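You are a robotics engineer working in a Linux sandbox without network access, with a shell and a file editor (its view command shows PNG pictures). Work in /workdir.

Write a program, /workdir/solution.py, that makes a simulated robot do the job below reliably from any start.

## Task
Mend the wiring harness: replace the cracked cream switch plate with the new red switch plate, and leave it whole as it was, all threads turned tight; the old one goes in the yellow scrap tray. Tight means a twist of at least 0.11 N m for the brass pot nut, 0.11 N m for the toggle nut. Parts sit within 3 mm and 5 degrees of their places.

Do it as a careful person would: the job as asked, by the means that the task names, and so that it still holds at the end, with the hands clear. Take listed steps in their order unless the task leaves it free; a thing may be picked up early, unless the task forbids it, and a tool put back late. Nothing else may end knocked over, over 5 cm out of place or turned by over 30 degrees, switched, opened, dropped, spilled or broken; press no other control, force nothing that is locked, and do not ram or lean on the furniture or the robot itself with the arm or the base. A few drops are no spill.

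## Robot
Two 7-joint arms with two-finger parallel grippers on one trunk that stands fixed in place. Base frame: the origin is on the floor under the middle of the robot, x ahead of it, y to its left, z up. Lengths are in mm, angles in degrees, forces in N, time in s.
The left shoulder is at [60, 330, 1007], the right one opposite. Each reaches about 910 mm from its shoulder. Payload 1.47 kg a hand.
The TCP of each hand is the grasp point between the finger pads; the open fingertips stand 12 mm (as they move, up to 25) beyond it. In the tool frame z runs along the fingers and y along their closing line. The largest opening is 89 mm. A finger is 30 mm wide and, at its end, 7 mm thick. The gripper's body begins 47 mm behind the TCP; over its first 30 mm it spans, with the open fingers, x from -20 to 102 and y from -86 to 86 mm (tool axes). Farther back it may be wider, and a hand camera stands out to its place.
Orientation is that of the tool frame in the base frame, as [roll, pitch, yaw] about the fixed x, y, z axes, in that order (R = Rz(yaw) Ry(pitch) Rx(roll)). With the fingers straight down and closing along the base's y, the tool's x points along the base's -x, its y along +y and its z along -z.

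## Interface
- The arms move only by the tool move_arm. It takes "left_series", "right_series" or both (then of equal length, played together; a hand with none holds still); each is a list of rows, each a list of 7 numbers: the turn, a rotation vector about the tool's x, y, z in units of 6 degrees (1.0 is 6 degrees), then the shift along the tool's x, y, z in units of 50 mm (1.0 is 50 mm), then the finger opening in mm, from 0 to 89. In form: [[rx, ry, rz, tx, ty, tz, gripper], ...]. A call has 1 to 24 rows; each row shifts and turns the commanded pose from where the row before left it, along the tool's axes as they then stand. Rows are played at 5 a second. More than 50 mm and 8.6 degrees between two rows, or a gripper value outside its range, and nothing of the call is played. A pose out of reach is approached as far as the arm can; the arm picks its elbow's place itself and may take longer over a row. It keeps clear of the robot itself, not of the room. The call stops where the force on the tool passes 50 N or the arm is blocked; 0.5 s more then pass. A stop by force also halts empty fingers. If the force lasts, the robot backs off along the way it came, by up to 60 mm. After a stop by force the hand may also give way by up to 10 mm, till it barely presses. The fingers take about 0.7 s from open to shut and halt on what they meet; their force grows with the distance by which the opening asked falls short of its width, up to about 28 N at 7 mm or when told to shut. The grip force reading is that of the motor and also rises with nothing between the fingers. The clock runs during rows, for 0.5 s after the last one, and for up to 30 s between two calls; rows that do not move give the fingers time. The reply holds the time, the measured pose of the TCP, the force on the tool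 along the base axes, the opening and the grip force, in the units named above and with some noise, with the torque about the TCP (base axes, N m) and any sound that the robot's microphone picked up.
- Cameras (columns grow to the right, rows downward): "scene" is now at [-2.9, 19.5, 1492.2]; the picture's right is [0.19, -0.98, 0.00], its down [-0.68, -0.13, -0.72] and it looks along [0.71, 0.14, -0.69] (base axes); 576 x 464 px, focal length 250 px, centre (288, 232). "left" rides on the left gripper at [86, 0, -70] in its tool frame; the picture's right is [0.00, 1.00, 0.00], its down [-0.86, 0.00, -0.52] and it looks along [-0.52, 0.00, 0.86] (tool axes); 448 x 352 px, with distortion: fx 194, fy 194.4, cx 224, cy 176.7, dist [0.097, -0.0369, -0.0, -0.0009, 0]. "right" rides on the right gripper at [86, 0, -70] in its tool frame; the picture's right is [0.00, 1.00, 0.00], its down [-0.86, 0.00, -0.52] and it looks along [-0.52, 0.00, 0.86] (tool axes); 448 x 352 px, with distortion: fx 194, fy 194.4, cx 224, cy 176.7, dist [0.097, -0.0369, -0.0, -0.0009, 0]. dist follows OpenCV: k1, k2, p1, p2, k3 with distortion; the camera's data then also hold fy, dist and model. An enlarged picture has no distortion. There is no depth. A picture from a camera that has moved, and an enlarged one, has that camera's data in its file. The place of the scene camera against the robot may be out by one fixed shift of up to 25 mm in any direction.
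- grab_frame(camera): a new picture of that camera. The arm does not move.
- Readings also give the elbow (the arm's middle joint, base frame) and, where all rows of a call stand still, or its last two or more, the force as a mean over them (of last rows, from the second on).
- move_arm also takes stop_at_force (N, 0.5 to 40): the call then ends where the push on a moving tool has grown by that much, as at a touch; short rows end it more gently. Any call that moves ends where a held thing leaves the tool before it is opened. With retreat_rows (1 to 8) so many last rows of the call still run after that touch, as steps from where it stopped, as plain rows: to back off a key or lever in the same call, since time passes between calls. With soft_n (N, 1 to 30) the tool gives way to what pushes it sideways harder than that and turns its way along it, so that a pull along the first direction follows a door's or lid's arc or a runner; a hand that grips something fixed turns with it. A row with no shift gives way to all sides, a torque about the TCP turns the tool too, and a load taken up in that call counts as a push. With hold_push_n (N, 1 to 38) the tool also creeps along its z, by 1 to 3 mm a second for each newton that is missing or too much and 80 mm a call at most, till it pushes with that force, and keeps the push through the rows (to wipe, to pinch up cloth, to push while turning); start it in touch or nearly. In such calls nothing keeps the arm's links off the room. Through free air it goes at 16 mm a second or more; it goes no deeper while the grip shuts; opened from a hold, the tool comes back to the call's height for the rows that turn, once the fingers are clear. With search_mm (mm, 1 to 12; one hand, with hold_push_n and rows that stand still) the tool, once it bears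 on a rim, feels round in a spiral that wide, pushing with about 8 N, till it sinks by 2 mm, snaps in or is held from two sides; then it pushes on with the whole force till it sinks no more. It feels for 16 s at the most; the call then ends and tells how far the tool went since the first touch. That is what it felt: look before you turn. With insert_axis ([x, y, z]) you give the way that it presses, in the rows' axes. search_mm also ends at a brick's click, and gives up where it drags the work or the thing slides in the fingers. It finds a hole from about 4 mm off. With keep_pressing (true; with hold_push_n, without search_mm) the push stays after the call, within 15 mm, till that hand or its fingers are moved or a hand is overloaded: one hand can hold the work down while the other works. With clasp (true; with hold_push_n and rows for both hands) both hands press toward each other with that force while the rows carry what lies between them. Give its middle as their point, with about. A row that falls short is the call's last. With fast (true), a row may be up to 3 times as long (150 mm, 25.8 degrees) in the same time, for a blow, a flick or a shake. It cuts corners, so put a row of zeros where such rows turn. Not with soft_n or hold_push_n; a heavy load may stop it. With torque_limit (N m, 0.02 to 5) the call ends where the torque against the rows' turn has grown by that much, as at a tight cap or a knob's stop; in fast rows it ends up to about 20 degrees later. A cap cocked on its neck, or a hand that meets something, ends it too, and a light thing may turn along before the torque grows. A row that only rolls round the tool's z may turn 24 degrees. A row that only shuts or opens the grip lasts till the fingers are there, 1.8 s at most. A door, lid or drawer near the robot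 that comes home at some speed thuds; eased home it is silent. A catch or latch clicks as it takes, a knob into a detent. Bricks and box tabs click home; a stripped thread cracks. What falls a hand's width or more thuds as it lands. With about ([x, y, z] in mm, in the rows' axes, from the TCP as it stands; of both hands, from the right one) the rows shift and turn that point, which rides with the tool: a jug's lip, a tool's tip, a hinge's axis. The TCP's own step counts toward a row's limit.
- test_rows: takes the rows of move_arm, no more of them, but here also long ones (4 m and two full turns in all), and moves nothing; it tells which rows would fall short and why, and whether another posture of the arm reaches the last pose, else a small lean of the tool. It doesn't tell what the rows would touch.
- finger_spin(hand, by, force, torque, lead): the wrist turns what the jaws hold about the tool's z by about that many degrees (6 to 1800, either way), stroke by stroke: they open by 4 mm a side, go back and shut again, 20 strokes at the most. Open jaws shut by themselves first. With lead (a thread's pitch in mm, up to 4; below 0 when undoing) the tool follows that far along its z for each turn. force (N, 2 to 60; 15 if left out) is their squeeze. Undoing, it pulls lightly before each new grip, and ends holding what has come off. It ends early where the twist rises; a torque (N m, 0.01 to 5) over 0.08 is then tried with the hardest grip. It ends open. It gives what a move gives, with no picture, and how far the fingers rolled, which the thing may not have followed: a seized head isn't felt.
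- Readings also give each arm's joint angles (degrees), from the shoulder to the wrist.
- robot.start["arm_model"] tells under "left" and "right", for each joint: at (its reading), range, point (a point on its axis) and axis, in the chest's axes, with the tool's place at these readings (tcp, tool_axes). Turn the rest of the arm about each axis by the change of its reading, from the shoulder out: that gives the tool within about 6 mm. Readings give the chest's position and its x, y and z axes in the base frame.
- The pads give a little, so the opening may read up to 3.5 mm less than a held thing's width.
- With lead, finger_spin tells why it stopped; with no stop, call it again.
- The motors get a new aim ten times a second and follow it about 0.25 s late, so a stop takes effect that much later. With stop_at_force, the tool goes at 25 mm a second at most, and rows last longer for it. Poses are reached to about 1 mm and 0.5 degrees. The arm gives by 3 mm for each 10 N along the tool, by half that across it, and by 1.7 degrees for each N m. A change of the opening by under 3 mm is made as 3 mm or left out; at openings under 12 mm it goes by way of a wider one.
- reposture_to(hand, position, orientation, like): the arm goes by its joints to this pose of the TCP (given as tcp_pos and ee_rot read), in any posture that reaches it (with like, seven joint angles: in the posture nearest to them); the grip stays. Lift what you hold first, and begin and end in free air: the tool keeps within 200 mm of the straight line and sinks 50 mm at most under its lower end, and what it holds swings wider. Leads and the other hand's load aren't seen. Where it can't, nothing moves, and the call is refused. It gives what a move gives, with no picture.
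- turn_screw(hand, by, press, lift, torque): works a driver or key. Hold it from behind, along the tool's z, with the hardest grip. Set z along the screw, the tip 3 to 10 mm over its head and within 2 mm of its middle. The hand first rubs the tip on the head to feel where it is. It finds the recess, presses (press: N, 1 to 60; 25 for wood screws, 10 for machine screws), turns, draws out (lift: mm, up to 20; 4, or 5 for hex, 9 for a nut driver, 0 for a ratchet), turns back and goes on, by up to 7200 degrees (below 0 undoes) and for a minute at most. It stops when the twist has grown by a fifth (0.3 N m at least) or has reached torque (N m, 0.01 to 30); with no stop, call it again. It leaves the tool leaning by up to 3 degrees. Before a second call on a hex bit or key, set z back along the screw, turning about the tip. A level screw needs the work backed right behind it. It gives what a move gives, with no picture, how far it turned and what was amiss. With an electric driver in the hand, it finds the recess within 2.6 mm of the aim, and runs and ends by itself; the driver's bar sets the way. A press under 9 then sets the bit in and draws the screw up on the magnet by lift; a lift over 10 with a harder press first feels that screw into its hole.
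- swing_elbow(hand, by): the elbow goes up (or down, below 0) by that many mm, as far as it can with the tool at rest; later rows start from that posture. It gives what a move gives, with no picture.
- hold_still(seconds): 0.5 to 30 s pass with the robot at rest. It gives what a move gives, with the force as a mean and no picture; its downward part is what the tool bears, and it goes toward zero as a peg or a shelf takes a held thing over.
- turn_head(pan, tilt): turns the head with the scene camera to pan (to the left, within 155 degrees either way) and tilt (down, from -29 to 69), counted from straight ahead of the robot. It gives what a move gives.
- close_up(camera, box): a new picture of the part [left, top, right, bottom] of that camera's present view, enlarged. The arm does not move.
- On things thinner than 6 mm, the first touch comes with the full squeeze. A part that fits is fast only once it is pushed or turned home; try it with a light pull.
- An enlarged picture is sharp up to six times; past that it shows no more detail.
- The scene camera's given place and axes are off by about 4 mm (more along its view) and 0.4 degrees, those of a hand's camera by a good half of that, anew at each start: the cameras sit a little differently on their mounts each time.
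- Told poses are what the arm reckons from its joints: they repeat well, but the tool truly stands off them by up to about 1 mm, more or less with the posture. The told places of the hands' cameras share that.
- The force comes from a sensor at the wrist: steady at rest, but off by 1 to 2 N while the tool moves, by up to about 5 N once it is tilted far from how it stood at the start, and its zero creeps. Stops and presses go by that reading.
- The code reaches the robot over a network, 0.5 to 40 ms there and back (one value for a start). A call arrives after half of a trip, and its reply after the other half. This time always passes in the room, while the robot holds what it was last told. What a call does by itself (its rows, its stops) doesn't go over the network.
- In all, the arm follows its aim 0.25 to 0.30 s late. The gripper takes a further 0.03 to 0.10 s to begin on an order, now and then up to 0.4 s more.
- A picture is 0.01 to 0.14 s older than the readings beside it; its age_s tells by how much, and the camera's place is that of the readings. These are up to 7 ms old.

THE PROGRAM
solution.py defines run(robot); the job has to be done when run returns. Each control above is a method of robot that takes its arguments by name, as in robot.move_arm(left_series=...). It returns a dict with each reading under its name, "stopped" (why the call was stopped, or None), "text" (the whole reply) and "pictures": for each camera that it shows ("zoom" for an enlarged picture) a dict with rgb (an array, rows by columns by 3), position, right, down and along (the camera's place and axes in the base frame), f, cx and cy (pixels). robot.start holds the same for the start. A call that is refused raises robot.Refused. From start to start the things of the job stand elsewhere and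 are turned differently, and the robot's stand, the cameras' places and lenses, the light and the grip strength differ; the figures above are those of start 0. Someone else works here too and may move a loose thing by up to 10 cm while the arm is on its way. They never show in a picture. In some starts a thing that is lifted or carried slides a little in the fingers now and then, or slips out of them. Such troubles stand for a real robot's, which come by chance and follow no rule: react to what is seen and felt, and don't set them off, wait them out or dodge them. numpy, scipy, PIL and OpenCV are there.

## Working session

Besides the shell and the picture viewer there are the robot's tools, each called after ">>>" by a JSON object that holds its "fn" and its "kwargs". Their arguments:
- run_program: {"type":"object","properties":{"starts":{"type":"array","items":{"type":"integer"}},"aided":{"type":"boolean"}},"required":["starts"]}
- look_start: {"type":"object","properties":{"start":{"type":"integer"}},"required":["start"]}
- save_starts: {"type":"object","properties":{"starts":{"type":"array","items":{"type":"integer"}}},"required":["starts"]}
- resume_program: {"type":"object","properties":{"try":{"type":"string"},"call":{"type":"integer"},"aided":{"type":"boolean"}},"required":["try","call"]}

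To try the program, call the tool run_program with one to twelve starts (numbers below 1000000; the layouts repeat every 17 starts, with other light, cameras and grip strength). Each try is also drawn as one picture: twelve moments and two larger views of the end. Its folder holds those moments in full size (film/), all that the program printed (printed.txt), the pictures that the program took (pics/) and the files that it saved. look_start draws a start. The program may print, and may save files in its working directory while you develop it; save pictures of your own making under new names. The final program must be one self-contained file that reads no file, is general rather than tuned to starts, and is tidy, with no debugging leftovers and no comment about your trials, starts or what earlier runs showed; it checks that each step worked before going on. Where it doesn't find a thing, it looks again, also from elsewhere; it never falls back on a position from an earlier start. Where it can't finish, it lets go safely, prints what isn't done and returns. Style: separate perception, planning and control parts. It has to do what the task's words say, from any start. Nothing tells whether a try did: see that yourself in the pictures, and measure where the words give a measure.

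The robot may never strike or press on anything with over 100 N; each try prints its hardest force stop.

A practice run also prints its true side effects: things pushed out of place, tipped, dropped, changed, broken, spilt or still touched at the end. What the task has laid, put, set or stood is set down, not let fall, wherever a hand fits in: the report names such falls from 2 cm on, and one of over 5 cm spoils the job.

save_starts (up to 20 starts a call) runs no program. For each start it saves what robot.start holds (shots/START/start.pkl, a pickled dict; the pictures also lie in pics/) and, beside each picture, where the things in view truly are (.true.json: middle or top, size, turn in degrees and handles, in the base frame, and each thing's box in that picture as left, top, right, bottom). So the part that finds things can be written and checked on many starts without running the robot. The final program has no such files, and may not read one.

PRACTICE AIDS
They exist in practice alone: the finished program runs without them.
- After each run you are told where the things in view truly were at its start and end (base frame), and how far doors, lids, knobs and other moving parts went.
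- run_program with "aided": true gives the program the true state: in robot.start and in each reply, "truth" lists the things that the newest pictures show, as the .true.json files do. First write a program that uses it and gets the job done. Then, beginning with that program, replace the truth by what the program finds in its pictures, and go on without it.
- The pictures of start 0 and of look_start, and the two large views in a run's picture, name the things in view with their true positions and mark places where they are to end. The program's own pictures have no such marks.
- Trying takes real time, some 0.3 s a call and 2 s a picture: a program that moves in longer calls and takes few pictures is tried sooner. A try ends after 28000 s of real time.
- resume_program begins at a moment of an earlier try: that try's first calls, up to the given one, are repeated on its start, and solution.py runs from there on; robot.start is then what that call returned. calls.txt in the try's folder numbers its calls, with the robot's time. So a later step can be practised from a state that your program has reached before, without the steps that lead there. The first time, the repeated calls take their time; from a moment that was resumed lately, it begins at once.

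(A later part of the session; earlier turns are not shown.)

```bash
cd /workdir; cat src/20_perc.py
```

```text
# ======================================================================================================
# Perception: matching shapes to the edges in a picture
# ======================================================================================================

FAINT = 12.0        # grey levels: in a wide search, weaker edges are more likely grain or shadows


def circle(radius, z, x=0.0, corners=48):
    angle = np.linspace(0.0, 2 * math.pi, corners, endpoint=False)
    return np.stack([x + radius * np.cos(angle), radius * np.sin(angle), np.full(corners, float(z))], axis=1)


def rounded_rectangle(length, width, radius, z):
    points = circle(radius, z) @ yawed(3.75).T
    points[:, :2] += np.sign(points[:, :2]) * [length / 2 - radius, width / 2 - radius]
    return points


def spaced(loop, spacing):
    """Evenly spaced points along a closed line, and its directions there."""
    sides = np.roll(loop, -1, axis=0) - loop
    ends = np.cumsum(np.linalg.norm(sides, axis=1))
    marks = np.linspace(0.0, ends[-1], max(16, int(ends[-1] / spacing)), endpoint=False)
    side = np.searchsorted(ends, marks, side="right")
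    return loop[side] + sides[side] - unit(sides[side]) * (ends[side] - marks)[:, None], unit(sides[side])


@dataclass
class Shape:
    """Convex bodies and sharp rims, as (points, is a body).

    A body hides what is listed before it. A rim shows from the side on which it runs anticlockwise.
    """
    layers: list = field(default_factory=list)

    def __add__(self, other):
        return Shape(self.layers + other.layers)

    def placed(self, pose):
        return Shape([(pose.place(points), solid) for points, solid in self.layers])

    @property
    def bodies(self):
        return [points for points, solid in self.layers if solid]

    @property
    def corners(self):
        return np.vstack([points for points, _ in self.layers])

    def gaps(self, points):
        """About how far each point lies outside the bodies."""
        planes = [ConvexHull(body).equations for body in self.bodies]
        return np.min([(points @ plane[:, :3].T + plane[:, 3]).max(axis=-1) for plane in planes], axis=0)

    def contour(self, eye, spacing):
        """Points along the edges that are seen from the eye, with their directions."""
        along = unit(self.corners.mean(axis=0) - eye)
        across = np.linalg.svd(along[None])[2][1:]
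        flatten = lambda points: 1000 * (points - eye) @ across.T / ((points - eye) @ along)[:, None]
        points, directions = np.zeros((0, 3)), np.zeros((0, 3))
        for loop, solid in self.layers:
            if solid:
                loop = loop[cv2.convexHull(flatten(loop).astype(np.float32), returnPoints=False)[:, 0]]
                planes = ConvexHull(flatten(loop)).equations
                seen = (flatten(points) @ planes[:, :2].T + planes[:, 2]).max(axis=1) > 2.0
                points, directions = points[seen], directions[seen]
            elif unit(np.cross(loop[1] - loop[0], loop[2] - loop[1])) @ unit(eye - loop[0]) < 0.12:
                continue
            points, directions = map(np.vstack, zip((points, directions), spaced(loop, spacing)))
        return points, directions


def slab(length, width, radius, bottom, top):
    return Shape([(np.vstack([rounded_rectangle(length, width, radius, z) for z in (bottom, top)]), True)])


def lathed(*profile):
    """A round body, from the (radius, height) corners of its profile."""
    return Shape([(np.vstack([circle(radius, z) for radius, z in profile]), True)])


def rim(points):
    return Shape([(points, False)])


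class View:
    """A picture with the place of its camera."""

    def __init__(self, picture):
        self.rgb = np.asarray(picture["rgb"], np.float32)
        self.eye = Pose(np.array(picture["position"], float),
                        np.array([picture[name] for name in ("right", "down", "along")], float).T)
        self.focal, self.centre = picture["f"], np.array([picture["cx"], picture["cy"]], float) - 0.5
        self.size = np.array(self.rgb.shape[1::-1])
        self.free = np.pad(np.ones(self.size[::-1] - 4, np.uint8), 2)
        self.fields = {}

    def project(self, points):
        local = self.eye.local(points)
        return self.centre + self.focal * local[..., :2] / np.maximum(local[..., 2:], 1.0)

    def at_height(self, points, z):
        """Where things that show at these points stand if their height is known."""
        rays = points - self.eye.pos
        return self.eye.pos + rays * (z - self.eye.pos[2]) / rays[..., 2:]

    def pixel_size(self, point):
        return max(self.eye.local(point)[2], 20.0) / self.focal

    def hide(self, shape, margin=0.0):
        """Leaves out of all matching what lies behind a shape."""
        for body in shape.bodies:
            body = body + margin * unit(body - body.mean(axis=0))
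            cv2.fillConvexPoly(self.free, cv2.convexHull(self.project(body).round().astype(np.int32)), 0)

    def shows(self, pixels):
        index = np.clip(np.round(pixels), 0, self.size - 1).astype(int)
        return self.free[index[..., 1], index[..., 0]] > 0

    @staticmethod
    def sample(image, pixels):
        pixels = pixels.astype(np.float32)
        return cv2.remap(image, pixels[..., 0], pixels[..., 1], cv2.INTER_LINEAR)

    def edge_lines(self, shape, pose, spacing):
        """The shape's contour points in its own frame, their pixels and the normals there."""
        points, directions = shape.contour(pose.local(self.eye.pos), spacing * self.pixel_size(pose.pos))
        pixels = self.project(pose.place(points))
        along = unit(self.project(pose.place(points + 0.1 * directions)) - pixels + 1e-9)
        return points, pixels, along[:, ::-1] * [1.0, -1.0]

    def edge_field(self, blur, faint):
        """The direction of the edges as a doubled angle, of length near one on any clear edge.

        Edges with less contrast than the grain, or than faint grey levels, count for little.
        """
        if (blur, faint) not in self.fields:
            smooth = cv2.GaussianBlur(self.rgb, None, blur)
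            dx, dy = cv2.Sobel(smooth, -1, 1, 0), cv2.Sobel(smooth, -1, 0, 1)
            xx, yy, xy = (dx * dx).sum(axis=2), (dy * dy).sum(axis=2), (dx * dy).sum(axis=2)
            texture = 6.0 * np.percentile(xx + yy, 35) + 30.0 * (1.0 + faint ** 2 / (blur ** 2 + 1.0))
            self.fields[blur, faint] = np.dstack([xx - yy, 2 * xy]) * (self.free / (xx + yy + texture))[..., None]
        return self.fields[blur, faint]

    def agreement(self, shape, pose, shifts, step=0.0, faint=0.0):
        """How well the edges run along a shape's contours, up to one, at each of some shifts that lie a step apart."""
        step /= self.pixel_size(pose.pos)
        points, _, normals = self.edge_lines(shape, pose, max(4.0, 1.2 * step) if step else 3.0)
        pixels = self.project(pose.place(points) + shifts[:, None])
        doubled = np.stack([normals[:, 0] ** 2 - normals[:, 1] ** 2, 2 * normals[:, 0] * normals[:, 1]], axis=-1)
        along = self.sample(self.edge_field(round(max(1.0, 0.4 * step) * 2) / 2, faint), pixels) * doubled
        return along.sum(axis=(1, 2)) / np.maximum(self.shows(pixels).sum(axis=1), 0.4 * len(normals))

    def nearest_edges(self, pixels, normals, reach):
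        """How far along each normal the nearest clear edge lies; NaN where there is none."""
        steps = np.arange(-reach - 1.0, reach + 1.01, 0.5)
        lines = pixels[:, None] + steps[:, None] * normals[:, None]
        aside = normals[:, None, ::-1] * [1.0, -1.0]
        smooth = cv2.GaussianBlur(self.rgb, None, 0.7)
        colours = sum(self.sample(smooth, lines + k * aside) for k in (-1.5, 0.0, 1.5)) / 3
        slope = np.linalg.norm(colours[:, 2:] - colours[:, :-2], axis=2)
        before, here, after = slope[:, :-2], slope[:, 1:-1], slope[:, 2:]
        peaks = (here >= before) & (here > after) & (here > 1.5 + 0.02 * colours.mean(axis=(1, 2))[:, None])
        offsets = steps[2:-2] + 0.25 * (before - after) / np.minimum(before - 2 * here + after, -1e-6)
        merit = np.where(peaks, np.sqrt(here) * np.exp(-(steps[2:-2] / reach) ** 2), 0.0)
        best = merit.argmax(axis=1)
        return np.where(peaks.any(axis=1) & self.shows(pixels), offsets[np.arange(len(best)), best], np.nan)


@dataclass
class Match:
    pose: Pose
    quality: float


def rate(view, shape, pose):
    return Match(pose, float(view.agreement(shape, pose, np.zeros((1, 3)))[0]))


def ranked(matches):
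    return sorted(matches, key=lambda match: -match.quality)


def scan(view, shape, poses, reach, step, faint=0.0):
    """Slides a shape sideways round each of the poses, and returns the places where it matches well."""
    tiles = math.ceil(reach / (12 * step))
    middles = (2 * np.arange(tiles) + 1 - tiles) * reach / tiles
    ticks = step * np.arange(-round(reach / tiles / step), round(reach / tiles / step) + 1)
    shifts, matches = box(ticks, ticks, (0.0,)), []
    for pose in (Pose(pose.pos + [x, y, 0.0], pose.axes) for pose in poses for x in middles for y in middles):
        agreement = view.agreement(shape, pose, shifts, step, faint)
        peaks = np.flatnonzero(agreement == ndimage.maximum_filter(agreement.reshape(len(ticks), -1), 5).ravel())
        matches += [Match(Pose(pose.pos + shifts[k], pose.axes), float(agreement[k]))
                    for k in peaks[np.argsort(-agreement[peaks])[:3]]]
    return ranked(matches)


def align(views, shape, poses, leeway, reach=5.0):
    """Finds the change that lays a shape's contours on the edges in several pictures.

    poses(change) gives the shape's pose for each view; leeway tells how large each part of the change may be.
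    """
    leeway = np.asarray(leeway, float)
    change, ones = np.zeros(len(leeway)), np.eye(len(leeway))
    for width in (reach, reach, 0.6 * reach + 0.8, 2.5, 2.0, 2.0):
        varied = [poses((change + 0.01 * one) * leeway) for one in ones]
        offsets, slopes = [], []
        for k, (view, pose) in enumerate(zip(views, poses(change * leeway))):
            points, pixels, normals = view.edge_lines(shape, pose, 3.0)
            offsets.append(view.nearest_edges(pixels, normals, width))
            slopes.append(np.stack([((view.project(other[k].place(points)) - pixels) * normals).sum(axis=1) / 0.01
                                    for other in varied], axis=1))
        found = np.isfinite(np.concatenate(offsets))
        offsets, slopes = np.concatenate(offsets)[found], np.vstack(slopes)[found]
        step = np.zeros(len(leeway))
        for scale in np.geomspace(0.6 * width, 0.25 * width, 5):
            weights = 0.5 / (1 + ((offsets - slopes @ step) / scale) ** 2) ** 2
            step = np.linalg.solve(slopes.T @ (weights[:, None] * slopes) + ones, slopes.T @ (weights * offsets) - change)
        change += step
    return change * leeway


def fit(view, shape, pose, leeway, reach=5.0):
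    """Corrects a pose that may be off by the leeway along and about its own axes."""
    return rate(view, shape, pose.nudged(align([view], shape, lambda change: [pose.nudged(change)], leeway, reach)))


def candidates(view, shape, poses, reach, step, leeway):
    """The best few matches within reach of any of the poses."""
    rough = scan(view, shape, poses, reach, step)[:6]
    pixels = float(np.clip(1.5 * step / view.pixel_size(poses[0].pos), 4.0, 10.0))
    return ranked(fit(view, shape, match.pose, leeway, pixels) for match in rough
                  if match.quality >= rough[0].quality - 0.25)


def look_alikes(view, shape, poses, reach, step, most=8):
    """The best rough match at each of the places where something like the shape stands out."""
    places, found = [], []
    for match in scan(view, shape, poses, reach, step, FAINT):
        pixels = view.project(match.pose.place(shape.corners))
        middle, size = pixels.mean(axis=0), np.ptp(pixels, axis=0).max()
        if view.shows(pixels).mean() > 0.7 and all(np.linalg.norm(middle - place) > 0.7 * size for place in places):
            places.append(middle)
            found.append(match)
            if len(found) == most:
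                break
    return found


def search(view, shape, poses, reach, step, leeway):
    return candidates(view, shape, poses, reach, step, leeway)[0]


def fit_to_all(views, shape, pose, leeway):
    pose = pose.nudged(align(views, shape, lambda change: [pose.nudged(change)] * len(views), leeway, 6.0))
    return Match(pose, float(np.mean([rate(view, shape, pose).quality for view in views])))


def locate(views, shape, poses, line, leeway):
    """Finds a thing near a line of shifts in pictures from several sides, which together tell its height and tilt."""
    ticks = np.arange(-3.0, 4.0)
    shifts = np.vstack([1.7 * box(ticks, ticks, (0.0,)) + shift for shift in line])
    for step in (1.7, 0.8):
        scores = np.array([sum(view.agreement(shape, pose, shifts, step, FAINT) for view in views) for pose in poses])
        best = [Pose(poses[k].pos + shifts[scores[k].argmax()], poses[k].axes) for k in np.argsort(-scores.max(axis=1))]
        shifts = shifts[scores.max(axis=0).argmax()] + box(0.8 * ticks, 0.8 * ticks, 1.3 * ticks)
    return ranked(fit_to_all(views, shape, pose, leeway) for pose in best[:8])[0]
```

```bash
cd /workdir; cat src/22_things.py src/24_cams.py
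```

```text
# ======================================================================================================
# Perception: the things of the job
# ======================================================================================================

BENCH_HEIGHT = 900.0        # the first guess; the hands measure it


@dataclass(eq=False)
class Kind:
    """A kind of small round part. Its frame lies in the middle of its underside."""
    name: str
    body: Shape
    face: Shape             # the sharp rims of its ends, which show better than its mirroring sides
    width: float
    height: float
    seat: float             # of its underside over the plate
    pitch: float = 0.0      # of its thread
    two_faced: bool = True  # it is the same either way up

    @property
    def shape(self):
        return self.body + self.face

    def middle_height(self, tilt):
        """How high its middle is over what it rests on."""
        return (self.height * abs(math.cos(math.radians(tilt))) + self.width * math.sin(math.radians(tilt))) / 2

    def poses_about(self, middle):
        """A choice of all its poses with the middle at a point."""
        poses = []
        for tilt in (0, 30, 60, 90) if self.two_faced else (0, 45, 90, 135, 180):
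            count = max(1, round(20 * math.sin(math.radians(tilt))))
            for axes in (tipped(360.0 * k / count, tilt) for k in range(count)):
                poses.append(Pose(middle - self.height / 2 * axes[:, 2], axes))
        return poses

    def middle(self, pose):
        return pose.place(self.height / 2 * UP)

    def foot(self, pose):
        """The point under its middle on what it rests on."""
        return self.middle(pose) - self.middle_height(pose.tilt) * UP

    def end_for_end(self, pose):
        return pose.nudged([0.0, 0.0, self.body.corners[:, 2].max(), 0.0, 180.0, 0.0])


def ring(name, width, height, radii, sunk, seat, pitch=0.0):
    """A bevelled ring, from the radii of its bore, its top and its side."""
    bore, top, side = radii
    body = lathed((top, 0.0), (side, 0.5), (side, height - 0.5), (top, height))
    face = rim(circle(top, height)) + rim(circle(bore, height - sunk))
    return Kind(name, body, face + face.placed(Pose(height * UP, tipped(0.0, 180.0))), width, height, seat, pitch)


WASHER = ring("washer", 26.0, 4.0, (5.41, 12.42, 12.9), sunk=0.0, seat=0.0)
POT_NUT = ring("brass pot nut", 17.0, 5.0, (4.64, 8.04, 8.3), sunk=0.5, seat=4.0, pitch=0.8)
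TOGGLE_NUT = ring("toggle nut", 20.2, 6.0, (5.89, 9.55, 9.8), sunk=0.5, seat=0.0, pitch=1.0)
KNOB = Kind("knob", lathed((9.3, 0.0), (9.3, 14.6), (8.0, 16.3)),
            rim(circle(8.0, 16.3)) + rim(circle(9.3, 0.0)[::-1]) + rim(circle(3.2, 0.0)[::-1]),
            19.0, 18.0, seat=11.0, two_faced=False)

# The holder's frame lies in the middle of the plate's top, with x toward the toggle switch.
PLATE_LENGTH, PLATE_WIDTH, PLATE_THICKNESS, PLATE_HEIGHT = 170.0, 38.0, 2.0, 44.0
PLATE = slab(PLATE_LENGTH, PLATE_WIDTH, 19.0, -PLATE_THICKNESS, 0.0)
BASE = slab(200.0, 84.0, 5.0, -PLATE_HEIGHT, -36.0)
SHAFT = lathed((3.0, 9.0), (3.0, 20.9)) + lathed((3.0, 20.9), (2.3, 22.0)) + rim(circle(2.3, 22.0))
LEVER = lathed((2.6, 13.5), (4.0, 22.8), (2.5, 26.0))
TRAY_FLOOR, REST_HEIGHT = 4.0, 17.0
TRAY = slab(208.0, 84.0, 8.0, 0.0, 24.0) + rim(rounded_rectangle(202.0, 78.0, 6.0, 24.0))
BOARD_HEIGHT, PEG_HEIGHT = 8.0, 12.0
BOARD = slab(204.0, 92.0, 4.0, -BOARD_HEIGHT, 0.0)
PEGS = sum((lathed((6.2 + more, 0.0), (6.2 + more, 6.0), (4.1 + more, PEG_HEIGHT)).placed(Pose(np.array([x, y, 0.0])))
            for x, y, more in ((-76.5, -24, 0), (-76.5, 24, 0), (-25.5, -24, 0), (-25.5, 24, 0), (25.5, 24, 1))), Shape())


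@dataclass(eq=False)
class Post:
    """A threaded bushing on the holder, with the shaft or lever that stands out of it."""
    x: float
    radius: float
    thread_top: float
    stem: Shape
    top: float

    @property
    def frame(self):
        return Pose(np.array([self.x, 0.0, 0.0]))

    def shape(self, kinds):
        """How the post looks with these kinds of parts on it, in the holder's frame."""
        shape, covered = Shape(), 0.0
        for kind in sorted(kinds, key=lambda kind: kind.seat):
            shape += kind.shape.placed(Pose(kind.seat * UP))
            covered = kind.seat + kind.height
        if covered < self.thread_top:
            shape += lathed((self.radius, covered), (self.radius, self.thread_top - 0.2))
        return (shape + self.stem if covered < self.top else shape).placed(self.frame)


END_POT, MIDDLE_POT = Post(-54.0, 4.75, 9.0, SHAFT, 22.0), Post(0.0, 4.75, 9.0, SHAFT, 22.0)
TOGGLE = Post(56.0, 5.85, 6.0, LEVER, 26.0)
POSTS = (END_POT, MIDDLE_POT, TOGGLE)
HOLES = sum((rim(circle(post.radius + 0.5, 0.0, post.x)) for post in POSTS), Shape())
TRAY_RIM = spaced(rounded_rectangle(205.0, 81.0, 7.0, 24.0), 4.0)[0]
HOLDER_OUTLINES = [spaced(rounded_rectangle(*size), 4.0)[0] for size in (
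    (200.0, 84.0, 5.0, -36.0), (150.0, 30.0, 1.0, -30.0), (PLATE_LENGTH, PLATE_WIDTH, 19.0, 0.0))]


def gripper_shape(opening):
    """The fingers with their links and the near face of the gripper's body, in the tool frame."""
    tip, inner = tip_length(opening), opening / 2
    layers = [(box((-20, 50), (-86, 86), (-47, -48)), True)]
    for side in (np.array([1, 1, 1]), np.array([1, -1, 1])):
        end = box((-15.5, 15.5), (inner - 0.6, inner + 8), (tip + 0.5, tip - 25))
        link = np.vstack([box((-15.5, 15.5), (inner, inner + 22), (tip - 20,)), box((-20, 20), (inner, 70), (-47,))])
        layers += [(end * side, True), (link * side, True)]
    return Shape(layers)


CAMERA_HOUSING = Shape([(box((0, 102), (-35, 35), (-47, -77)), True)])


# ======================================================================================================
# Perception: the cameras
# ======================================================================================================

class BenchMap:
    """A picture of the head's camera laid out on the bench, with its colours counted from the bench's grey."""

    CELL = 3.0

    def __init__(self, view):
        self.view = view
        xs, ys = np.arange(280.0, 960.0, self.CELL), np.arange(-600.0, 600.0, self.CELL)
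        self.points = np.dstack([*np.meshgrid(xs, ys, indexing="ij"), np.full((len(xs), len(ys)), BENCH_HEIGHT + 5)])
        pixels = view.project(self.points)
        self.seen = view.shows(pixels)
        red, green, blue = np.moveaxis(np.log(view.sample(cv2.GaussianBlur(view.rgb, None, 0.7), pixels) + 4), 2, 0)
        colours = np.dstack([red - green, blue - green, green])
        dark = colours[self.seen & (green <= np.median(green[self.seen]))]
        grey = np.median(dark, axis=0)
        for _ in range(8):
            grey = np.average(dark, axis=0, weights=np.exp(-(((dark - grey) / [0.1, 0.1, 0.3]) ** 2).sum(axis=1)))
        self.red, self.blue, self.light = np.moveaxis(colours - grey, 2, 0)
        self.yellow = (self.blue < -0.6) & (np.abs(self.red) < 0.45) & (self.light > 0.6)

    def patches(self, mask, length, width, height):
        """The best few poses of oblongs of this size in a mask, at a height over the bench."""
        ticks = self.CELL * np.arange(-45, 46)
        cells = np.dstack([*np.meshgrid(ticks, ticks, indexing="ij"), np.zeros((91, 91))])
        yaws, scores = np.arange(0.0, 180.0, 6.0), []
        for yaw in yaws:
            outside = (np.abs(cells @ yawed(yaw))[..., :2] - [length / 2, width / 2]).max(axis=2)
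            inside, band = outside < 0, (outside > 5) & (outside < 20)
            kernel = inside / inside.sum() - band / band.sum()
            scores.append(cv2.filter2D((mask & self.seen).astype(np.float32), -1, kernel, borderType=cv2.BORDER_CONSTANT))
        score, yaw = np.max(scores, axis=0), yaws[np.argmax(scores, axis=0)]
        poses = []
        while len(poses) < 4 and score.max() > 0.12:
            cell = np.unravel_index(score.argmax(), score.shape)
            poses.append(Pose(self.view.at_height(self.points[cell], BENCH_HEIGHT + height), yawed(yaw[cell])))
            score[np.linalg.norm(self.points - self.points[cell], axis=2) < length / 2] = 0.0
        return poses

    def find(self, shape, poses):
        turned = [pose.turned(yaw) for pose in poses for yaw in (-3, 3)]
        match = turned and search(self.view, shape, turned, 18.0, 2.0, [4, 4, 8, 0, 0, 3])
        return match.pose if match and match.quality > 0.5 else None

    def holder(self, shape):
        blue = (self.red < -0.11) & (self.blue > 0.03) & (self.light > 0.1)
        return self.find(shape, [pose.raised(36.0) for pose in self.patches(blue, 200.0, 84.0, 8.0)])

    def new_plate(self):
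        red = (self.red > 0.55) & (self.blue > -0.35)
        return self.find(PLATE, self.patches(red, PLATE_LENGTH - 6, PLATE_WIDTH - 4, REST_HEIGHT)[:1])

    def tray(self):
        return self.find(TRAY, [pose.raised(-12.0) for pose in self.patches(self.yellow, 208.0, 84.0, 12.0)[:1]])

    def peg_board(self):
        wood = (self.red > 0.08) & (self.blue < -0.15) & (self.light > 0.8)
        return self.find(BOARD, self.patches(wood & ~self.yellow, 204.0, 92.0, BOARD_HEIGHT)[:1])

    def floor_plan(self, holder):
        """For each point: how far the bare bench round the holder reaches from it, and whether a thing covers it."""
        plain = self.seen & (np.hypot(self.red, self.blue) < 0.15) & (np.abs(self.light) < 0.45)
        areas, _ = ndimage.label(ndimage.binary_opening(plain))
        near = np.abs(holder.local(self.points)[..., :2] / [115.0, 57.0]).max(axis=2) < 1
        bare = np.isin(areas, areas[near & (areas > 0)])
        room = self.CELL * ndimage.distance_transform_edt(np.pad(bare, 1))[1:-1, 1:-1]
        behind_front_edge = np.maximum.accumulate(bare, axis=0)
        return room.ravel(), (behind_front_edge & ~bare).ravel()


class HandCamera:
    """Takes enlarged pictures with a hand's camera, and corrects them for how it sits on its mount."""

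    def __init__(self, robot, side, tool):
        self.robot, self.side = robot, side
        self.frame = View(robot.grab_frame(camera=side)["pictures"][side])
        self.told_mount = self.mount = self.frame.eye.seen_from(tool)
        self.calibrated = False

    def look(self, tool, opening, points):
        """A picture that just holds the points, with the gripper left out."""
        self.frame.eye = tool.carrying(self.mount)
        size, pixels = self.frame.size, self.frame.project(points)
        low, high = np.clip(pixels.min(axis=0) - 4, 0, size), np.clip(pixels.max(axis=0) + 4, 0, size)
        half = size / 2 * np.clip(((high - low) / size).max(), 1 / 6, 1.0)
        middle = np.clip((low + high) / 2, half, size - half)
        box = [float(v) for v in np.clip(np.concatenate([middle - half, middle + half]), 0, np.tile(size, 2))]
        view = View(self.robot.close_up(camera=self.side, box=box)["pictures"]["zoom"])
        view.tool = view.eye.carrying(self.told_mount.inverse())
        view.eye = view.tool.carrying(self.mount)
        view.hide(gripper_shape(opening).placed(view.tool))
        return view

    def calibrate(self, sightings, shape):
        """From pictures of a level thing taken half a turn apart: corrects the mount and gives the thing's pose."""
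        views = [view for view, _ in sightings]
        level = Pose(np.mean([pose.pos for _, pose in sightings], axis=0), yawed(sightings[0][1].yaw))
        shift = Pose(np.mean([(pose.pos - level.pos) @ view.tool.axes for view, pose in sightings], axis=0) * [1, 1, 0])

        def unknowns(change):
            return level.nudged([*change[:3], 0, 0, change[3]]), shift.nudged([*change[4:6], 0, *change[6:], 0])

        def poses(change):
            thing, error = unknowns(change)
            return [view.tool.carrying(error).carrying(thing.seen_from(view.tool)) for view in views]

        thing, error = unknowns(align(views, shape, poses, [3, 3, 3, 1, 3, 3, 0.2, 0.2], 4.0))
        self.mount, self.calibrated = self.mount.seen_from(error), True
        return thing

    def correct_height(self, seen, felt):
        self.mount = Pose(self.mount.pos + (seen - felt) * UP, self.mount.axes)


def surroundings(shape, pose, margin):
    """Points round a thing, for a picture with a margin."""
    corners = pose.place(shape.corners[::4])
    return np.vstack([corners + [x, y, 0.0] for x in (-margin, margin) for y in (-margin, margin)])


def find_oblong(view, outline, details, poses, reach, leeway):
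    """Finds a thing by its outline, and tells by its details which way round it lies."""
    match = search(view, outline, poses, reach, 1.0 if reach < 15 else 2.0, leeway)
    end = max((0, 180), key=lambda end: fit(view, details, match.pose.turned(end), [0.3, 0.3, 0.3, 0, 0, 0.1]).quality)
    pose = fit(view, outline + details, match.pose.turned(end), leeway, 3.0).pose
    return rate(view, outline, pose)


def locate_part(views, kind, middles, last_axis):
    """How a part lies, at any tilt. Its ends are hard to tell apart, so the way in which it last pointed counts too."""
    leeway, middle = [2, 2, 2, 8, 8, 0], middles.mean(axis=0)
    match = locate(views, kind.shape, kind.poses_about(middle), middles - middle, leeway)
    ends = match, fit_to_all(views, kind.shape, kind.end_for_end(match.pose), leeway)
    if kind.two_faced:
        return min(ends, key=lambda end: end.pose.tilt)
    return max(ends, key=lambda end: end.quality + 0.1 * end.pose.axes[:2, 2] @ last_axis[:2])


def steadied(view, shape, match, expected, is_round):
    """A picture tells depth and tilt poorly: where a match is close to the expected ones, these are taken instead."""
    rise, position = (match.pose.pos - expected.pos)[2], view.at_height(match.pose.pos, expected.pos[2])
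    if is_round and abs(rise) < 1.5:
        return fit(view, shape, Pose(position, match.pose.axes), [1, 1, 0.1, 1, 1, 0])
    if not is_round and abs(rise) < 3.5 and match.pose.seen_from(expected).tilt < 4.0:
        axes = yawed(match.pose.yaw - expected.yaw) @ expected.axes
        return fit(view, shape, Pose(position, axes), [1, 1, 0, 0, 0, 0.5])
    return match


def held_pose(view, shape, taken, is_round):
    """Where a thing lies in the fingers, in the tool frame. Since it was taken it can have slid and turned."""
    start, spin = view.tool.carrying(taken), 0.0 if is_round else 0.7
    starts = [start.nudged([0, 0, z, 0, tilt, 0]) for z in (3, 0, -3, -7) for tilt in (0, -12, 12, -24, 24)]
    unmoved = search(view, shape, [start], 4.0, 0.5, [1, 0.7, 0, 2, 0, spin]).pose
    leeway = [2, 0.7, 2, 2, 6, spin]
    match = ranked([search(view, shape, starts, 8.0, 0.7, leeway), fit(view, shape, unmoved, leeway, 3.0)])[0]
    match = steadied(view, shape, match, start, is_round)
    return Match(match.pose.seen_from(view.tool), match.quality)
```

```bash
cd /workdir; cat src/30_ctrl.py
```

```text
# ======================================================================================================
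# Control
# ======================================================================================================

class Hand:
    """One arm with its gripper and camera. It keeps track of the commanded pose and checks each move."""

    ROW_SHIFT, ROW_TURN, ROW_ROLL, MAX_ROWS = 40.0, 8.0, 23.0, 24

    def __init__(self, robot, side):
        self.robot, self.side, self.sounds = robot, side, ""
        self.read(robot.start)
        self.adopt_pose()
        self.camera = HandCamera(robot, side, self.pose)
        self.aim_opening = min(self.opening, WIDE_OPEN)

    def read(self, reply):
        value = lambda name: reply[f"{self.side}_{name}"]
        self.pos = np.array(value("tcp_pos"), float)
        self.axes = Rotation.from_euler("xyz", value("ee_rot"), degrees=True).as_matrix()
        self.force = np.array(reply.get(f"{self.side}_mean force", value("force")), float)
        self.twist = -float(np.dot(value("wrist_torque"), self.axes[:, 2]))
        self.opening, self.joints = value("opening"), list(value("joint angles"))
        self.stopped = reply["stopped"]
        self.sounds += "".join(line for line in reply["text"].splitlines() if line.startswith("heard"))

    def call(self, control, **arguments):
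        try:
            self.read(getattr(self.robot, control)(**arguments))
        except self.robot.Refused as refusal:
            raise Fault(f"{control} was refused for the {self.side} arm: {refusal}")
        if self.stopped and "left the tool" in self.stopped:
            self.adopt_pose()
            raise Slipped("it slipped out of the fingers")

    def adopt_pose(self):
        self.aim, self.aim_axes = self.pos.copy(), self.axes.copy()

    @property
    def pose(self):
        return Pose(self.pos, self.axes)

    @property
    def tip(self):
        """The point between the fingertips."""
        return self.pos + self.axes[:, 2] * tip_length(self.opening)

    @property
    def wrist(self):
        """How far the wrist is rolled clockwise from the middle of its range."""
        return self.joints[6] * (1 if self.side == "right" else -1)

    def misses(self, pos, axes, shift, angle):
        return np.linalg.norm(self.pos - pos) > shift or np.linalg.norm(turn_vector(axes.T @ self.axes)) > angle

    def still_rows(self, count):
        return [[0.0] * 6 + [self.aim_opening]] * count

    def rows_to(self, pos, axes, step, roll, roll_step):
        """Rows along a straight line. With no roll given, the tool rolls the way round that the wrist allows."""
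        z0, z1 = self.aim_axes[:, 2], axes[:, 2]
        normal = np.cross(z0, z1)
        swung = math.degrees(math.atan2(np.linalg.norm(normal), z0 @ z1))
        swing = normal / max(np.linalg.norm(normal), 1e-9) * swung
        if roll is None:
            shoulder = SHOULDERS[self.side]
            roll = -self.wrist - wrap(bearing(pos - shoulder) - bearing(self.aim - shoulder))
        roll += wrap(turn_vector((turn(swing) @ self.aim_axes).T @ axes)[2] - roll)
        turning = abs(roll) / roll_step if swung < 1e-6 else (abs(roll) + swung) / self.ROW_TURN
        count = max(1, math.ceil(np.linalg.norm(pos - self.aim) / step), math.ceil(turning))
        rows, before = [], self.aim_axes
        for k in range(1, count + 1):
            after = turn(swing * k / count) @ self.aim_axes @ yawed(roll * k / count)
            shift = before.T @ (pos - self.aim) / count
            rows.append([*turn_vector(before.T @ after).round(7) / 6, *shift / 50, self.aim_opening])
            before = after
        return rows

    def play(self, rows, **options):
        rows = [[float(v) for v in row] for row in rows]
        for first in range(0, len(rows), self.MAX_ROWS):
            self.call("move_arm", **{f"{self.side}_series": rows[first:first + self.MAX_ROWS]}, **options)
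            if self.stopped:
                break

    def move(self, pos=None, axes=None, step=ROW_SHIFT, roll=None, roll_step=ROW_TURN, rest=0, **stops):
        """Goes toward a pose. Tells whether a stop that was asked for came, and fails on any other."""
        pos = self.aim if pos is None else np.array(pos, float)
        axes = self.aim_axes if axes is None else axes
        self.play(self.rows_to(pos, axes, step, roll, roll_step) + self.still_rows(rest), **stops)
        way = pos - self.aim
        if not self.stopped:
            self.aim, self.aim_axes = pos.copy(), axes.copy()
        elif "row's line" in self.stopped and np.linalg.norm(way) > 0.1:
            self.aim = self.aim + unit(way) * ((self.pos - self.aim) @ unit(way))
        else:
            self.adopt_pose()
        if self.stopped and not stops:
            raise Fault(f"the {self.side} arm was stopped: {self.stopped}")
        return bool(self.stopped)

    def set_pose(self, pos, axes):
        """Commands a pose that the tool is already close to, which clears what the rows' sum has drifted."""
        self.call("reposture_to", hand=self.side, position=[float(v) for v in pos], like=self.joints,
                  orientation=[float(v) for v in Rotation.from_matrix(axes).as_euler("xyz", degrees=True)])
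        self.aim, self.aim_axes = pos.copy(), axes.copy()

    def travel(self, pos=None, axes=None, opening=None, step=ROW_SHIFT, exact=False):
        """Goes to a pose in free air and makes sure that it has arrived."""
        pos = self.aim if pos is None else np.array(pos, float)
        axes = self.aim_axes if axes is None else axes
        if opening is not None:
            self.aim_opening = float(np.clip(opening, 0.0, WIDE_OPEN))
        for _ in range(3):
            self.move(pos, axes, step, rest=1)
            if not self.misses(pos, axes, 5.0, 3.0):
                break
            self.adopt_pose()
        else:
            raise Fault(f"the {self.side} arm does not reach {pos.round()}")
        if exact or self.misses(pos, axes, 1.5, 0.7):
            self.set_pose(pos, axes)

    def home_in(self, pos, axes):
        """Takes the last tenths of a millimetre off the way to a pose, by aiming past it."""
        for _ in range(3):
            if self.misses(pos, axes, 0.25, 0.2):
                self.move(self.aim + pos - self.pos, axes @ self.axes.T @ self.aim_axes, rest=1)

    def rise(self, height, step=ROW_SHIFT, **stops):
        return self.move(at(self.aim, height), step=step, **stops)

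    def descend(self, lowest, slow=7.0, force=2.0):
        """Goes straight down, the last stretch slowly, and tells whether it came to bear on something."""
        if self.aim[2] > lowest + slow + 2 and self.rise(lowest + slow, step=3.0, stop_at_force=force + 1):
            return True
        return self.aim[2] > lowest + 0.1 and self.rise(lowest, step=1.0, stop_at_force=force)

    def lift(self, height, force):
        """Goes straight up, slowly at first, and fails if something holds it back."""
        for z, step in ((min(self.aim[2] + 12, height), 2.0), (height, 5.0)):
            if self.rise(z, step, stop_at_force=force):
                raise Fault("it is caught")

    def resists_pull(self):
        """Tries with a light pull whether the held thing is fast."""
        height = self.aim[2]
        fast = self.rise(height + 3.0, step=0.75, stop_at_force=3.0)
        self.rise(height)
        return fast

    def feel_into_place(self, width, push=4.0):
        """Feels round in a spiral till the held part sinks, then takes the push off it."""
        down = [float(v) for v in self.aim_axes.T @ -UP]
        self.play(self.still_rows(3), hold_push_n=push, search_mm=width, insert_axis=down)
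        self.set_pose(self.pos + 0.5 * UP, self.aim_axes)

    def set_fingers(self, opening):
        """Opens or shuts the fingers. The arm yields upward where they bear on something, so the aim follows."""
        self.aim_opening = float(np.clip(opening, 0.0, WIDE_OPEN))
        self.play(self.still_rows(1))
        if self.stopped:
            self.adopt_pose()
        elif self.pos[2] - self.aim[2] > 0.9:
            self.aim[2] = self.pos[2]
        return self.opening

    def grip(self, width):
        """Shuts the fingers and makes sure that they hold something of this width."""
        if not width - 3.5 < self.set_fingers(0.0) < width + 1.5:
            raise Fault(f"the fingers closed to {self.opening:.1f} mm where {width:.0f} mm were expected")

    def roll_by(self, degrees, pos=None, roll_step=ROW_ROLL, **stops):
        """Rolls the tool clockwise about its axis. Returns how far it got."""
        before = self.aim_axes
        stopped = self.move(pos, before @ yawed(degrees), roll=degrees, roll_step=roll_step, **stops)
        if not stopped:
            return degrees
        middle = degrees / 2
        return middle + wrap(turn_vector(before.T @ self.axes)[2] - middle)

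    def mean_twist(self, readings=4):
        """The twist with which the held thing resists a clockwise roll."""
        twists = [self.twist]
        for _ in range(readings - 1):
            self.play(self.still_rows(1))
            twists.append(self.twist)
        return float(np.mean(twists))


class NutDriver:
    """Turns a nut with the fingertips, stroke by stroke. Way 1 is clockwise, way -1 undoes."""

    STROKE = 225.0              # whole flats of the nut, so that each new grip lies on flats again
    THREAD = 6.05 * 360.0       # from loose to tight
    SEATED_TWIST, ENOUGH_TWIST, AIM_TWIST = 0.15, 0.15, 0.19

    def __init__(self, hand, kind, seat, way):
        """Brings the fingertips down round the nut till they touch its seat."""
        self.hand, self.kind, self.way = hand, kind, way
        self.axes = downward(bearing(seat - SHOULDERS[hand.side]) - 180.0 + way * self.STROKE / 2)
        hand.travel(at(seat, hand.aim[2]), self.axes, opening=kind.width + 8)
        hand.travel(opening=kind.width + 4.5, exact=True)
        level = seat[2] + tip_length(hand.opening)
        if not hand.descend(level - 2.5) or hand.pos[2] > level + 2.0:
            raise Fault(f"the fingers do not get down round the {kind.name}")
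        self.middle = at(seat, hand.pos[2] + 1.15)
        hand.move(self.middle + 0.25 * way * UP, rest=1)

    def stroke(self, **stops):
        self.hand.grip(self.kind.width)
        return self.hand.roll_by(self.way * self.STROKE, self.middle - 0.25 * self.way * UP, **stops)

    def wind_back(self):
        """Lets go and rolls back by whole flats."""
        hand, start = self.hand, self.middle + 0.25 * self.way * UP
        axes = self.axes @ yawed(wrap(turn_vector(self.axes.T @ hand.aim_axes)[2], 45.0))
        hand.set_fingers(self.kind.width + 8)
        hand.move(start, axes, roll_step=hand.ROW_ROLL)
        if hand.misses(start, axes, 1.0, 0.7):
            hand.travel(exact=True)

    def undo(self):
        """Ends with the loose nut in the fingers."""
        for count in range(1, 22):
            self.stroke()
            if count * self.STROKE > self.THREAD and not self.hand.resists_pull():
                return
            self.wind_back()
        raise Fault(f"the {self.kind.name} does not come off")

    def start(self):
        for _ in range(3):
            self.stroke()
            started = self.hand.resists_pull()
            self.wind_back()
            if started:
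                return
        raise Fault(f"the {self.kind.name} does not take the thread")

    def run_down(self):
        """Turns a started nut till it is tight, and returns the twist that it took."""
        turned = self.STROKE
        for _ in range(14):
            rolled = self.stroke(torque_limit=self.SEATED_TWIST)
            turned += rolled
            self.wind_back()
            if rolled < self.STROKE or turned > self.THREAD:
                twist = self.tighten()
                if twist >= self.ENOUGH_TWIST:
                    return twist
        raise Fault(f"the {self.kind.name} does not get tight")

    def tighten(self):
        """Rolls on through a flat in small steps. Returns the greatest twist that two steps in a row averaged."""
        hand, twists, greatest = self.hand, [0.0], 0.0
        zero = hand.mean_twist()
        hand.grip(self.kind.width)
        while len(twists) <= 16 and greatest < self.AIM_TWIST:
            hand.roll_by(4.0, self.middle)
            twists.append(hand.twist - zero)
            greatest = max(greatest, float(np.mean(twists[-2:])))
        self.wind_back()
        return greatest
```

```bash
cd /workdir; cat src/40_plan.py
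```

```text
# ======================================================================================================
# Planning: where things are, and which arm takes them how
# ======================================================================================================

HOVER = 63.0        # of the TCP over the fitted plate: the fingertips then pass over the knobs
HEADING = {"right": -90.0, "left": 90.0}
FAR_LEAN = 25.0                             # of the tool, for a part beyond its upright reach
TIP_OVER_FROM, TIP_OVER_TO = -20.0, 45.0    # its lean in taking a toppled part and in setting it down


@dataclass(eq=False)
class Part:
    """A small part of the harness."""
    kind: Kind
    post: Post
    fitted: bool = True
    pose: Pose = None       # where it was last seen while it is off its post
    tumbled: bool = False   # it has fallen since, and may lie at any tilt
    blocked: list = field(default_factory=list)     # the tool's poses in which it could not be taken there

    @property
    def name(self):
        return self.kind.name

    @property
    def shape(self):
        return self.kind.shape

    @property
    def width(self):
        return self.kind.width

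    @property
    def foot(self):
        return self.kind.foot(self.pose)

    @property
    def upright(self):
        return self.pose.tilt < 10.0

    @property
    def toppled(self):
        """It would not fall upright if it were set down as it is."""
        return self.pose.tilt > (65.0 if self.kind.two_faced else 35.0)


@dataclass(eq=False)
class Plate:
    name: str
    fitted: bool
    pose: Pose = None
    tumbled: bool = False
    blocked: list = field(default_factory=list)
    shape = PLATE + HOLES
    width = PLATE_WIDTH


class Layout:
    """What is known of the things on the bench."""

    def __init__(self):
        pots = (END_POT, MIDDLE_POT)
        self.knobs = [Part(KNOB, post) for post in pots]
        self.nuts = [Part(POT_NUT, post) for post in pots] + [Part(TOGGLE_NUT, TOGGLE)]
        self.washers = [Part(WASHER, post) for post in pots]
        self.parts = self.knobs + self.nuts + self.washers
        self.old_plate, self.new_plate = Plate("old plate", True), Plate("new plate", False)
        self.holder = self.tray = self.board = None
        self.spots = self.room = None       # points of the bench, and how far it is bare round each
        self.covered = None                 # which of them lie under a thing

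    @property
    def bench(self):
        return self.holder.pos[2] - PLATE_HEIGHT

    @property
    def hover(self):
        return self.holder.pos[2] + HOVER

    @property
    def holder_outline(self):
        return BASE + PLATE if self.old_plate.fitted or self.new_plate.fitted else BASE

    @property
    def pegs(self):
        return PEGS.placed(self.board) if self.board else Shape()

    def kinds_on(self, post):
        return [part.kind for part in self.parts if part.post is post and part.fitted]

    def posts_shape(self):
        return sum((post.shape(self.kinds_on(post)) for post in POSTS), Shape())

    def mark_of(self, post):
        """What shows where a post's axis is, however far its nut is turned down."""
        kinds = self.kinds_on(post)
        if KNOB not in kinds and any(kind.pitch for kind in kinds):
            return ((WASHER.body if WASHER in kinds else Shape()) + post.stem).placed(post.frame)
        return post.shape(kinds)

    def seat(self, part):
        return self.holder.place([part.post.x, 0.0, part.kind.seat])

    def thread_start(self, nut):
        return self.holder.place([nut.post.x, 0.0, nut.post.thread_top])

    def lying_level(self, plate_pose):
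        """A plate's pose if it lies flat on whatever is at about its height."""
        tops = self.bench + np.array([PLATE_THICKNESS, TRAY_FLOOR + PLATE_THICKNESS, REST_HEIGHT, PLATE_HEIGHT])
        return Pose(at(plate_pose.pos, tops[np.abs(tops - plate_pose.pos[2]).argmin()]), yawed(plate_pose.yaw))

    def along_holder(self, side):
        """The tool's axes for work on the holder: the camera looks along it, toward the arm's own side."""
        return downward(HEADING[side] + wrap(self.holder.yaw - HEADING[side], 180.0))

    def margin(self, side, position):
        return reach_margin(side, at(position, self.hover), downward(0.0))

    def side_for(self, *positions):
        """The arm that reaches the first position and, if it can be, the next; the right one by choice."""
        return max(("right", "left"), key=lambda side: [min(self.margin(side, p), 5.0) for p in positions])

    def distances(self, position):
        return np.linalg.norm((self.spots - position)[:, :2], axis=1)

    def rule_out(self, position, radius):
        self.room = np.minimum(self.room, np.maximum(self.distances(position) - radius, 0.0))

    def loose_parts(self, but):
        return [part for part in self.parts if part is not but and not part.fitted]

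    def may_lie_at(self, part, position):
        """Tells whether what looks like a part at a position is neither inside the bench nor another part."""
        for other in self.parts:
            place = self.seat(other) if other.fitted else other.foot
            apart = np.linalg.norm((position - place)[:2])
            if other is not part and apart < 11.0 and position[2] < place[2] + other.kind.height - 2.0:
                return False
        return position[2] > self.bench - 6.0

    def meets_other_part(self, part, line):
        """Tells whether a line of sight runs through the middle of another part."""
        poses = [(other.kind, Pose(self.seat(other)) if other.fitted else other.pose) for other in self.parts
                 if other is not part]
        return any(np.linalg.norm(line - kind.middle(pose), axis=1).min() < 6.0 for kind, pose in poses)

    def places_in_line(self, view, point):
        """Where the middle of a loose part can be if it shows at a point: low, or else on the holder."""
        places = np.array([view.at_height(point, self.bench + height) for height in np.arange(1.0, 68.0, 2.0)])
        over_holder = np.all(np.abs(self.holder.local(places)[:, :2]) < [90.0, 28.0], axis=1)
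        return places[over_holder | (places[:, 2] < self.bench + 28.0)]

    def free_spot(self, side, thing):
        """A roomy spot of bare bench within reach, near the holder and clear of the loose parts."""
        merit = 20 * np.minimum(self.room, 35) + 4 * np.minimum(self.room, 80)
        merit -= self.distances(self.holder.pos) + 0.3 * self.distances(SHOULDERS[side])
        later_side = self.side_for(self.seat(thing)) if thing in self.parts else side
        radius = np.linalg.norm(thing.shape.corners[:, :2], axis=1).max()
        usable = (self.room > radius + 2.0) & ((self.spots - self.tray.pos) @ (self.tray.pos - self.holder.pos) < 0)
        for other in self.loose_parts(but=thing):
            usable &= self.distances(other.pose.pos) > radius + 40.0
        spots = (at(spot, self.bench) for spot in self.spots[usable][np.argsort(-merit[usable])]
                 if min(self.margin(side, spot), self.margin(later_side, spot)) > 15.0)
        spots = list(itertools.islice(spots, 200))
        if not spots:
            raise Fault(f"there is no room for the {thing.name}")
        room = lambda spot: self.room_round(thing, spot, self.tools_round(side, thing, spot, 0.0)).max(initial=0.0)
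        return next((spot for spot in spots if room(spot) > 2.0), spots[0])

    def obstacles(self, part, position):
        """Points on what stands round a position and rises above it."""
        rims = [self.holder.place(outline) for outline in HOLDER_OUTLINES] + [self.tray.place(TRAY_RIM)]
        rims += [self.holder.place(self.posts_shape().corners[::8])] + [peg[::4] for peg in self.pegs.bodies]
        rims += [other.pose.place(other.shape.corners[::4]) for other in self.loose_parts(but=part)]
        covered = self.spots[self.covered & (self.distances(position) < 45.0)]
        covered = covered[np.linalg.norm((covered - position)[:, :2], axis=1) > part.width / 2]
        points = np.vstack(rims + [covered * [1, 1, 0] + (self.bench + 5.0) * UP])
        away = np.linalg.norm((points - position)[:, :2], axis=1)
        return points[(points[:, 2] > position[2] + 2.0) & (away < 110.0)]

    def room_round(self, part, foot, tools):
        """How much room the open fingers and the camera have in each of these poses of the tool."""
        points = self.obstacles(part, foot)
        local = np.array([tool.local(points) for tool in tools]).reshape(len(tools), len(points), 3)
        return (gripper_shape(part.width + 10.0) + CAMERA_HOUSING).gaps(local).min(axis=1, initial=6.0)

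    def tools_round(self, side, part, foot, lean, offset=0.0, axis=UP):
        """The poses with the fingertips down round a part that the arm reaches, at headings all round."""
        tilt = math.degrees(math.acos(np.clip(axis[2], -1.0, 1.0)))
        first = bearing(axis) if 10.0 < tilt < 170.0 else self.holder.yaw
        depth = 0.6 * part.kind.middle_height(tilt) if isinstance(part, Part) else 0.0
        tools = [tool_round(foot, part.width + 10.0, first + turned, lean, offset, depth) for turned in range(0, 360, 30)]
        return [tool for tool in tools if ease_of(side, tool, tool.pos[2] + 25.0) > 0.0]

    def best_tool(self, side, part, foot, tools, merits):
        """The best of these poses: roomy, plain, and unlike any that has failed."""
        if not tools:
            raise Fault(f"the {side} hand does not reach the place of the {part.name}")
        room = self.room_round(part, foot, tools)
        merits = np.where(room > 1.5, room / 2 + merits, 3 * room - 6.0 + np.minimum(merits, 0.0))
        for k, tool in enumerate(tools):
            merits[k] -= abs(wrap(heading_of(tool.axes) - HEADING[side])) / 90
            merits[k] -= 4 * sum(likeness(tool, other) for other in part.blocked)
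        return tools[merits.argmax()]

    def way_down(self, side, thing, spot, lean):
        """The tool's axes for setting a thing down."""
        return self.best_tool(side, thing, spot, self.tools_round(side, thing, spot, lean), 0.0).axes

    def way_round(self, side, part):
        """The tool's pose for taking a loose part by its sides; a toppled one, if it can be, so that it can be tipped up."""
        axis, tools, merits = part.pose.axes[:, 2], [], []
        grips = [(0.0, offset, -abs(offset) / 4) for offset in (0.0, -6.0, 6.0, -12.0, 12.0)]
        for lean, offset, merit in grips + [(FAR_LEAN, 0.0, -7.0), (TIP_OVER_FROM, 0.0, 6.0)]:
            for tool in self.tools_round(side, part, part.foot, lean, offset, axis):
                tips_up = part.toppled and (part.pose.tilt > 170.0 or tool.axes[:, 0] @ at(axis, 0.0) > 0.0)
                askew = abs(axis @ tool.axes[:, 1])
                if lean >= 0 or tips_up and askew < 0.2:
                    tools.append(tool)
                    merits.append(merit - 25.0 * askew * (1.15 - askew))
        return self.best_tool(side, part, part.foot, tools, merits)

    def view_headings(self, side, position):
        """Two headings at which a hand's camera sees a position with the holder behind it."""
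        along = np.clip(self.holder.local(position)[0], -70.0, 70.0)
        inward = bearing(self.holder.place([along, 0.0, 0.0]) - position)
        headings = inward + np.array([-40.0, 40.0, -110.0, 110.0])
        return [heading for heading in headings if abs(wrist_roll(side, position, heading)) < 150.0][:2]


def tool_round(foot, opening, heading, lean, offset, depth):
    """The tool's pose with the fingertips down at a foot. Leaning ones cross its axis at a depth above the foot."""
    axes = downward(heading, lean)
    tip = foot + offset * axes[:, 0]
    if lean:
        tip = tip + depth * UP + (math.copysign(15.0, lean) - depth / axes[2, 0]) * axes[:, 0]
    return Pose(tip - tip_length(opening) * axes[:, 2], axes)


def likeness(tool, other):
    """How much two poses of the tool cover the same ground, from zero to one."""
    turned = wrap(heading_of(tool.axes) - heading_of(other.axes), 180.0)
    return math.exp(-(turned / 45.0) ** 2 - (np.linalg.norm((tool.pos - other.pos)[:2]) / 14.0) ** 2)


def plate_grip(end, lean, depth=6.0):
    """A plate's pose in the tool frame when the pads take the middles of its long edges."""
    axes, tip = downward(end, lean), -(depth + PLATE_THICKNESS / 2) * UP
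    if lean:
        slope = math.tan(math.radians(lean))
        ahead = (min(depth / slope, 30.0 * math.cos(math.radians(lean))) - depth * slope) / 2
        tip = tip + ahead * yawed(end)[:, 0] + 15.0 * axes[:, 0]
    return Pose(tip - tip_length(PLATE_WIDTH) * axes[:, 2], axes).inverse()


def ease_of(side, tool, hover):
    """How easily an arm takes a tool pose and the one above it: below zero it cannot."""
    margin = min(reach_margin(side, at(tool.pos, z), tool.axes) for z in (tool.pos[2], hover + 12.0))
    return min(margin - 6.0, 150.0 - abs(wrist_roll(side, tool.pos, heading_of(tool.axes))))


def choose_plate_grip(source, targets, hover, side_in_use):
    """The arm and the grip that reach a plate and one of its targets, with as little lean as will do."""
    options = []
    for side, end, lean in itertools.product(SHOULDERS, (0.0, 180.0), (0.0, 15.0, 30.0, 45.0)):
        grip = plate_grip(end, lean)
        ease = lambda pose: ease_of(side, pose.carrying(grip.inverse()), hover)
        worst = min(ease(source), max(map(ease, targets)))
        options.append((10 * min(worst, 8.0) - lean + 20.0 * (side == side_in_use), side, grip))
    return max(options, key=lambda option: option[0])[1:]
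```

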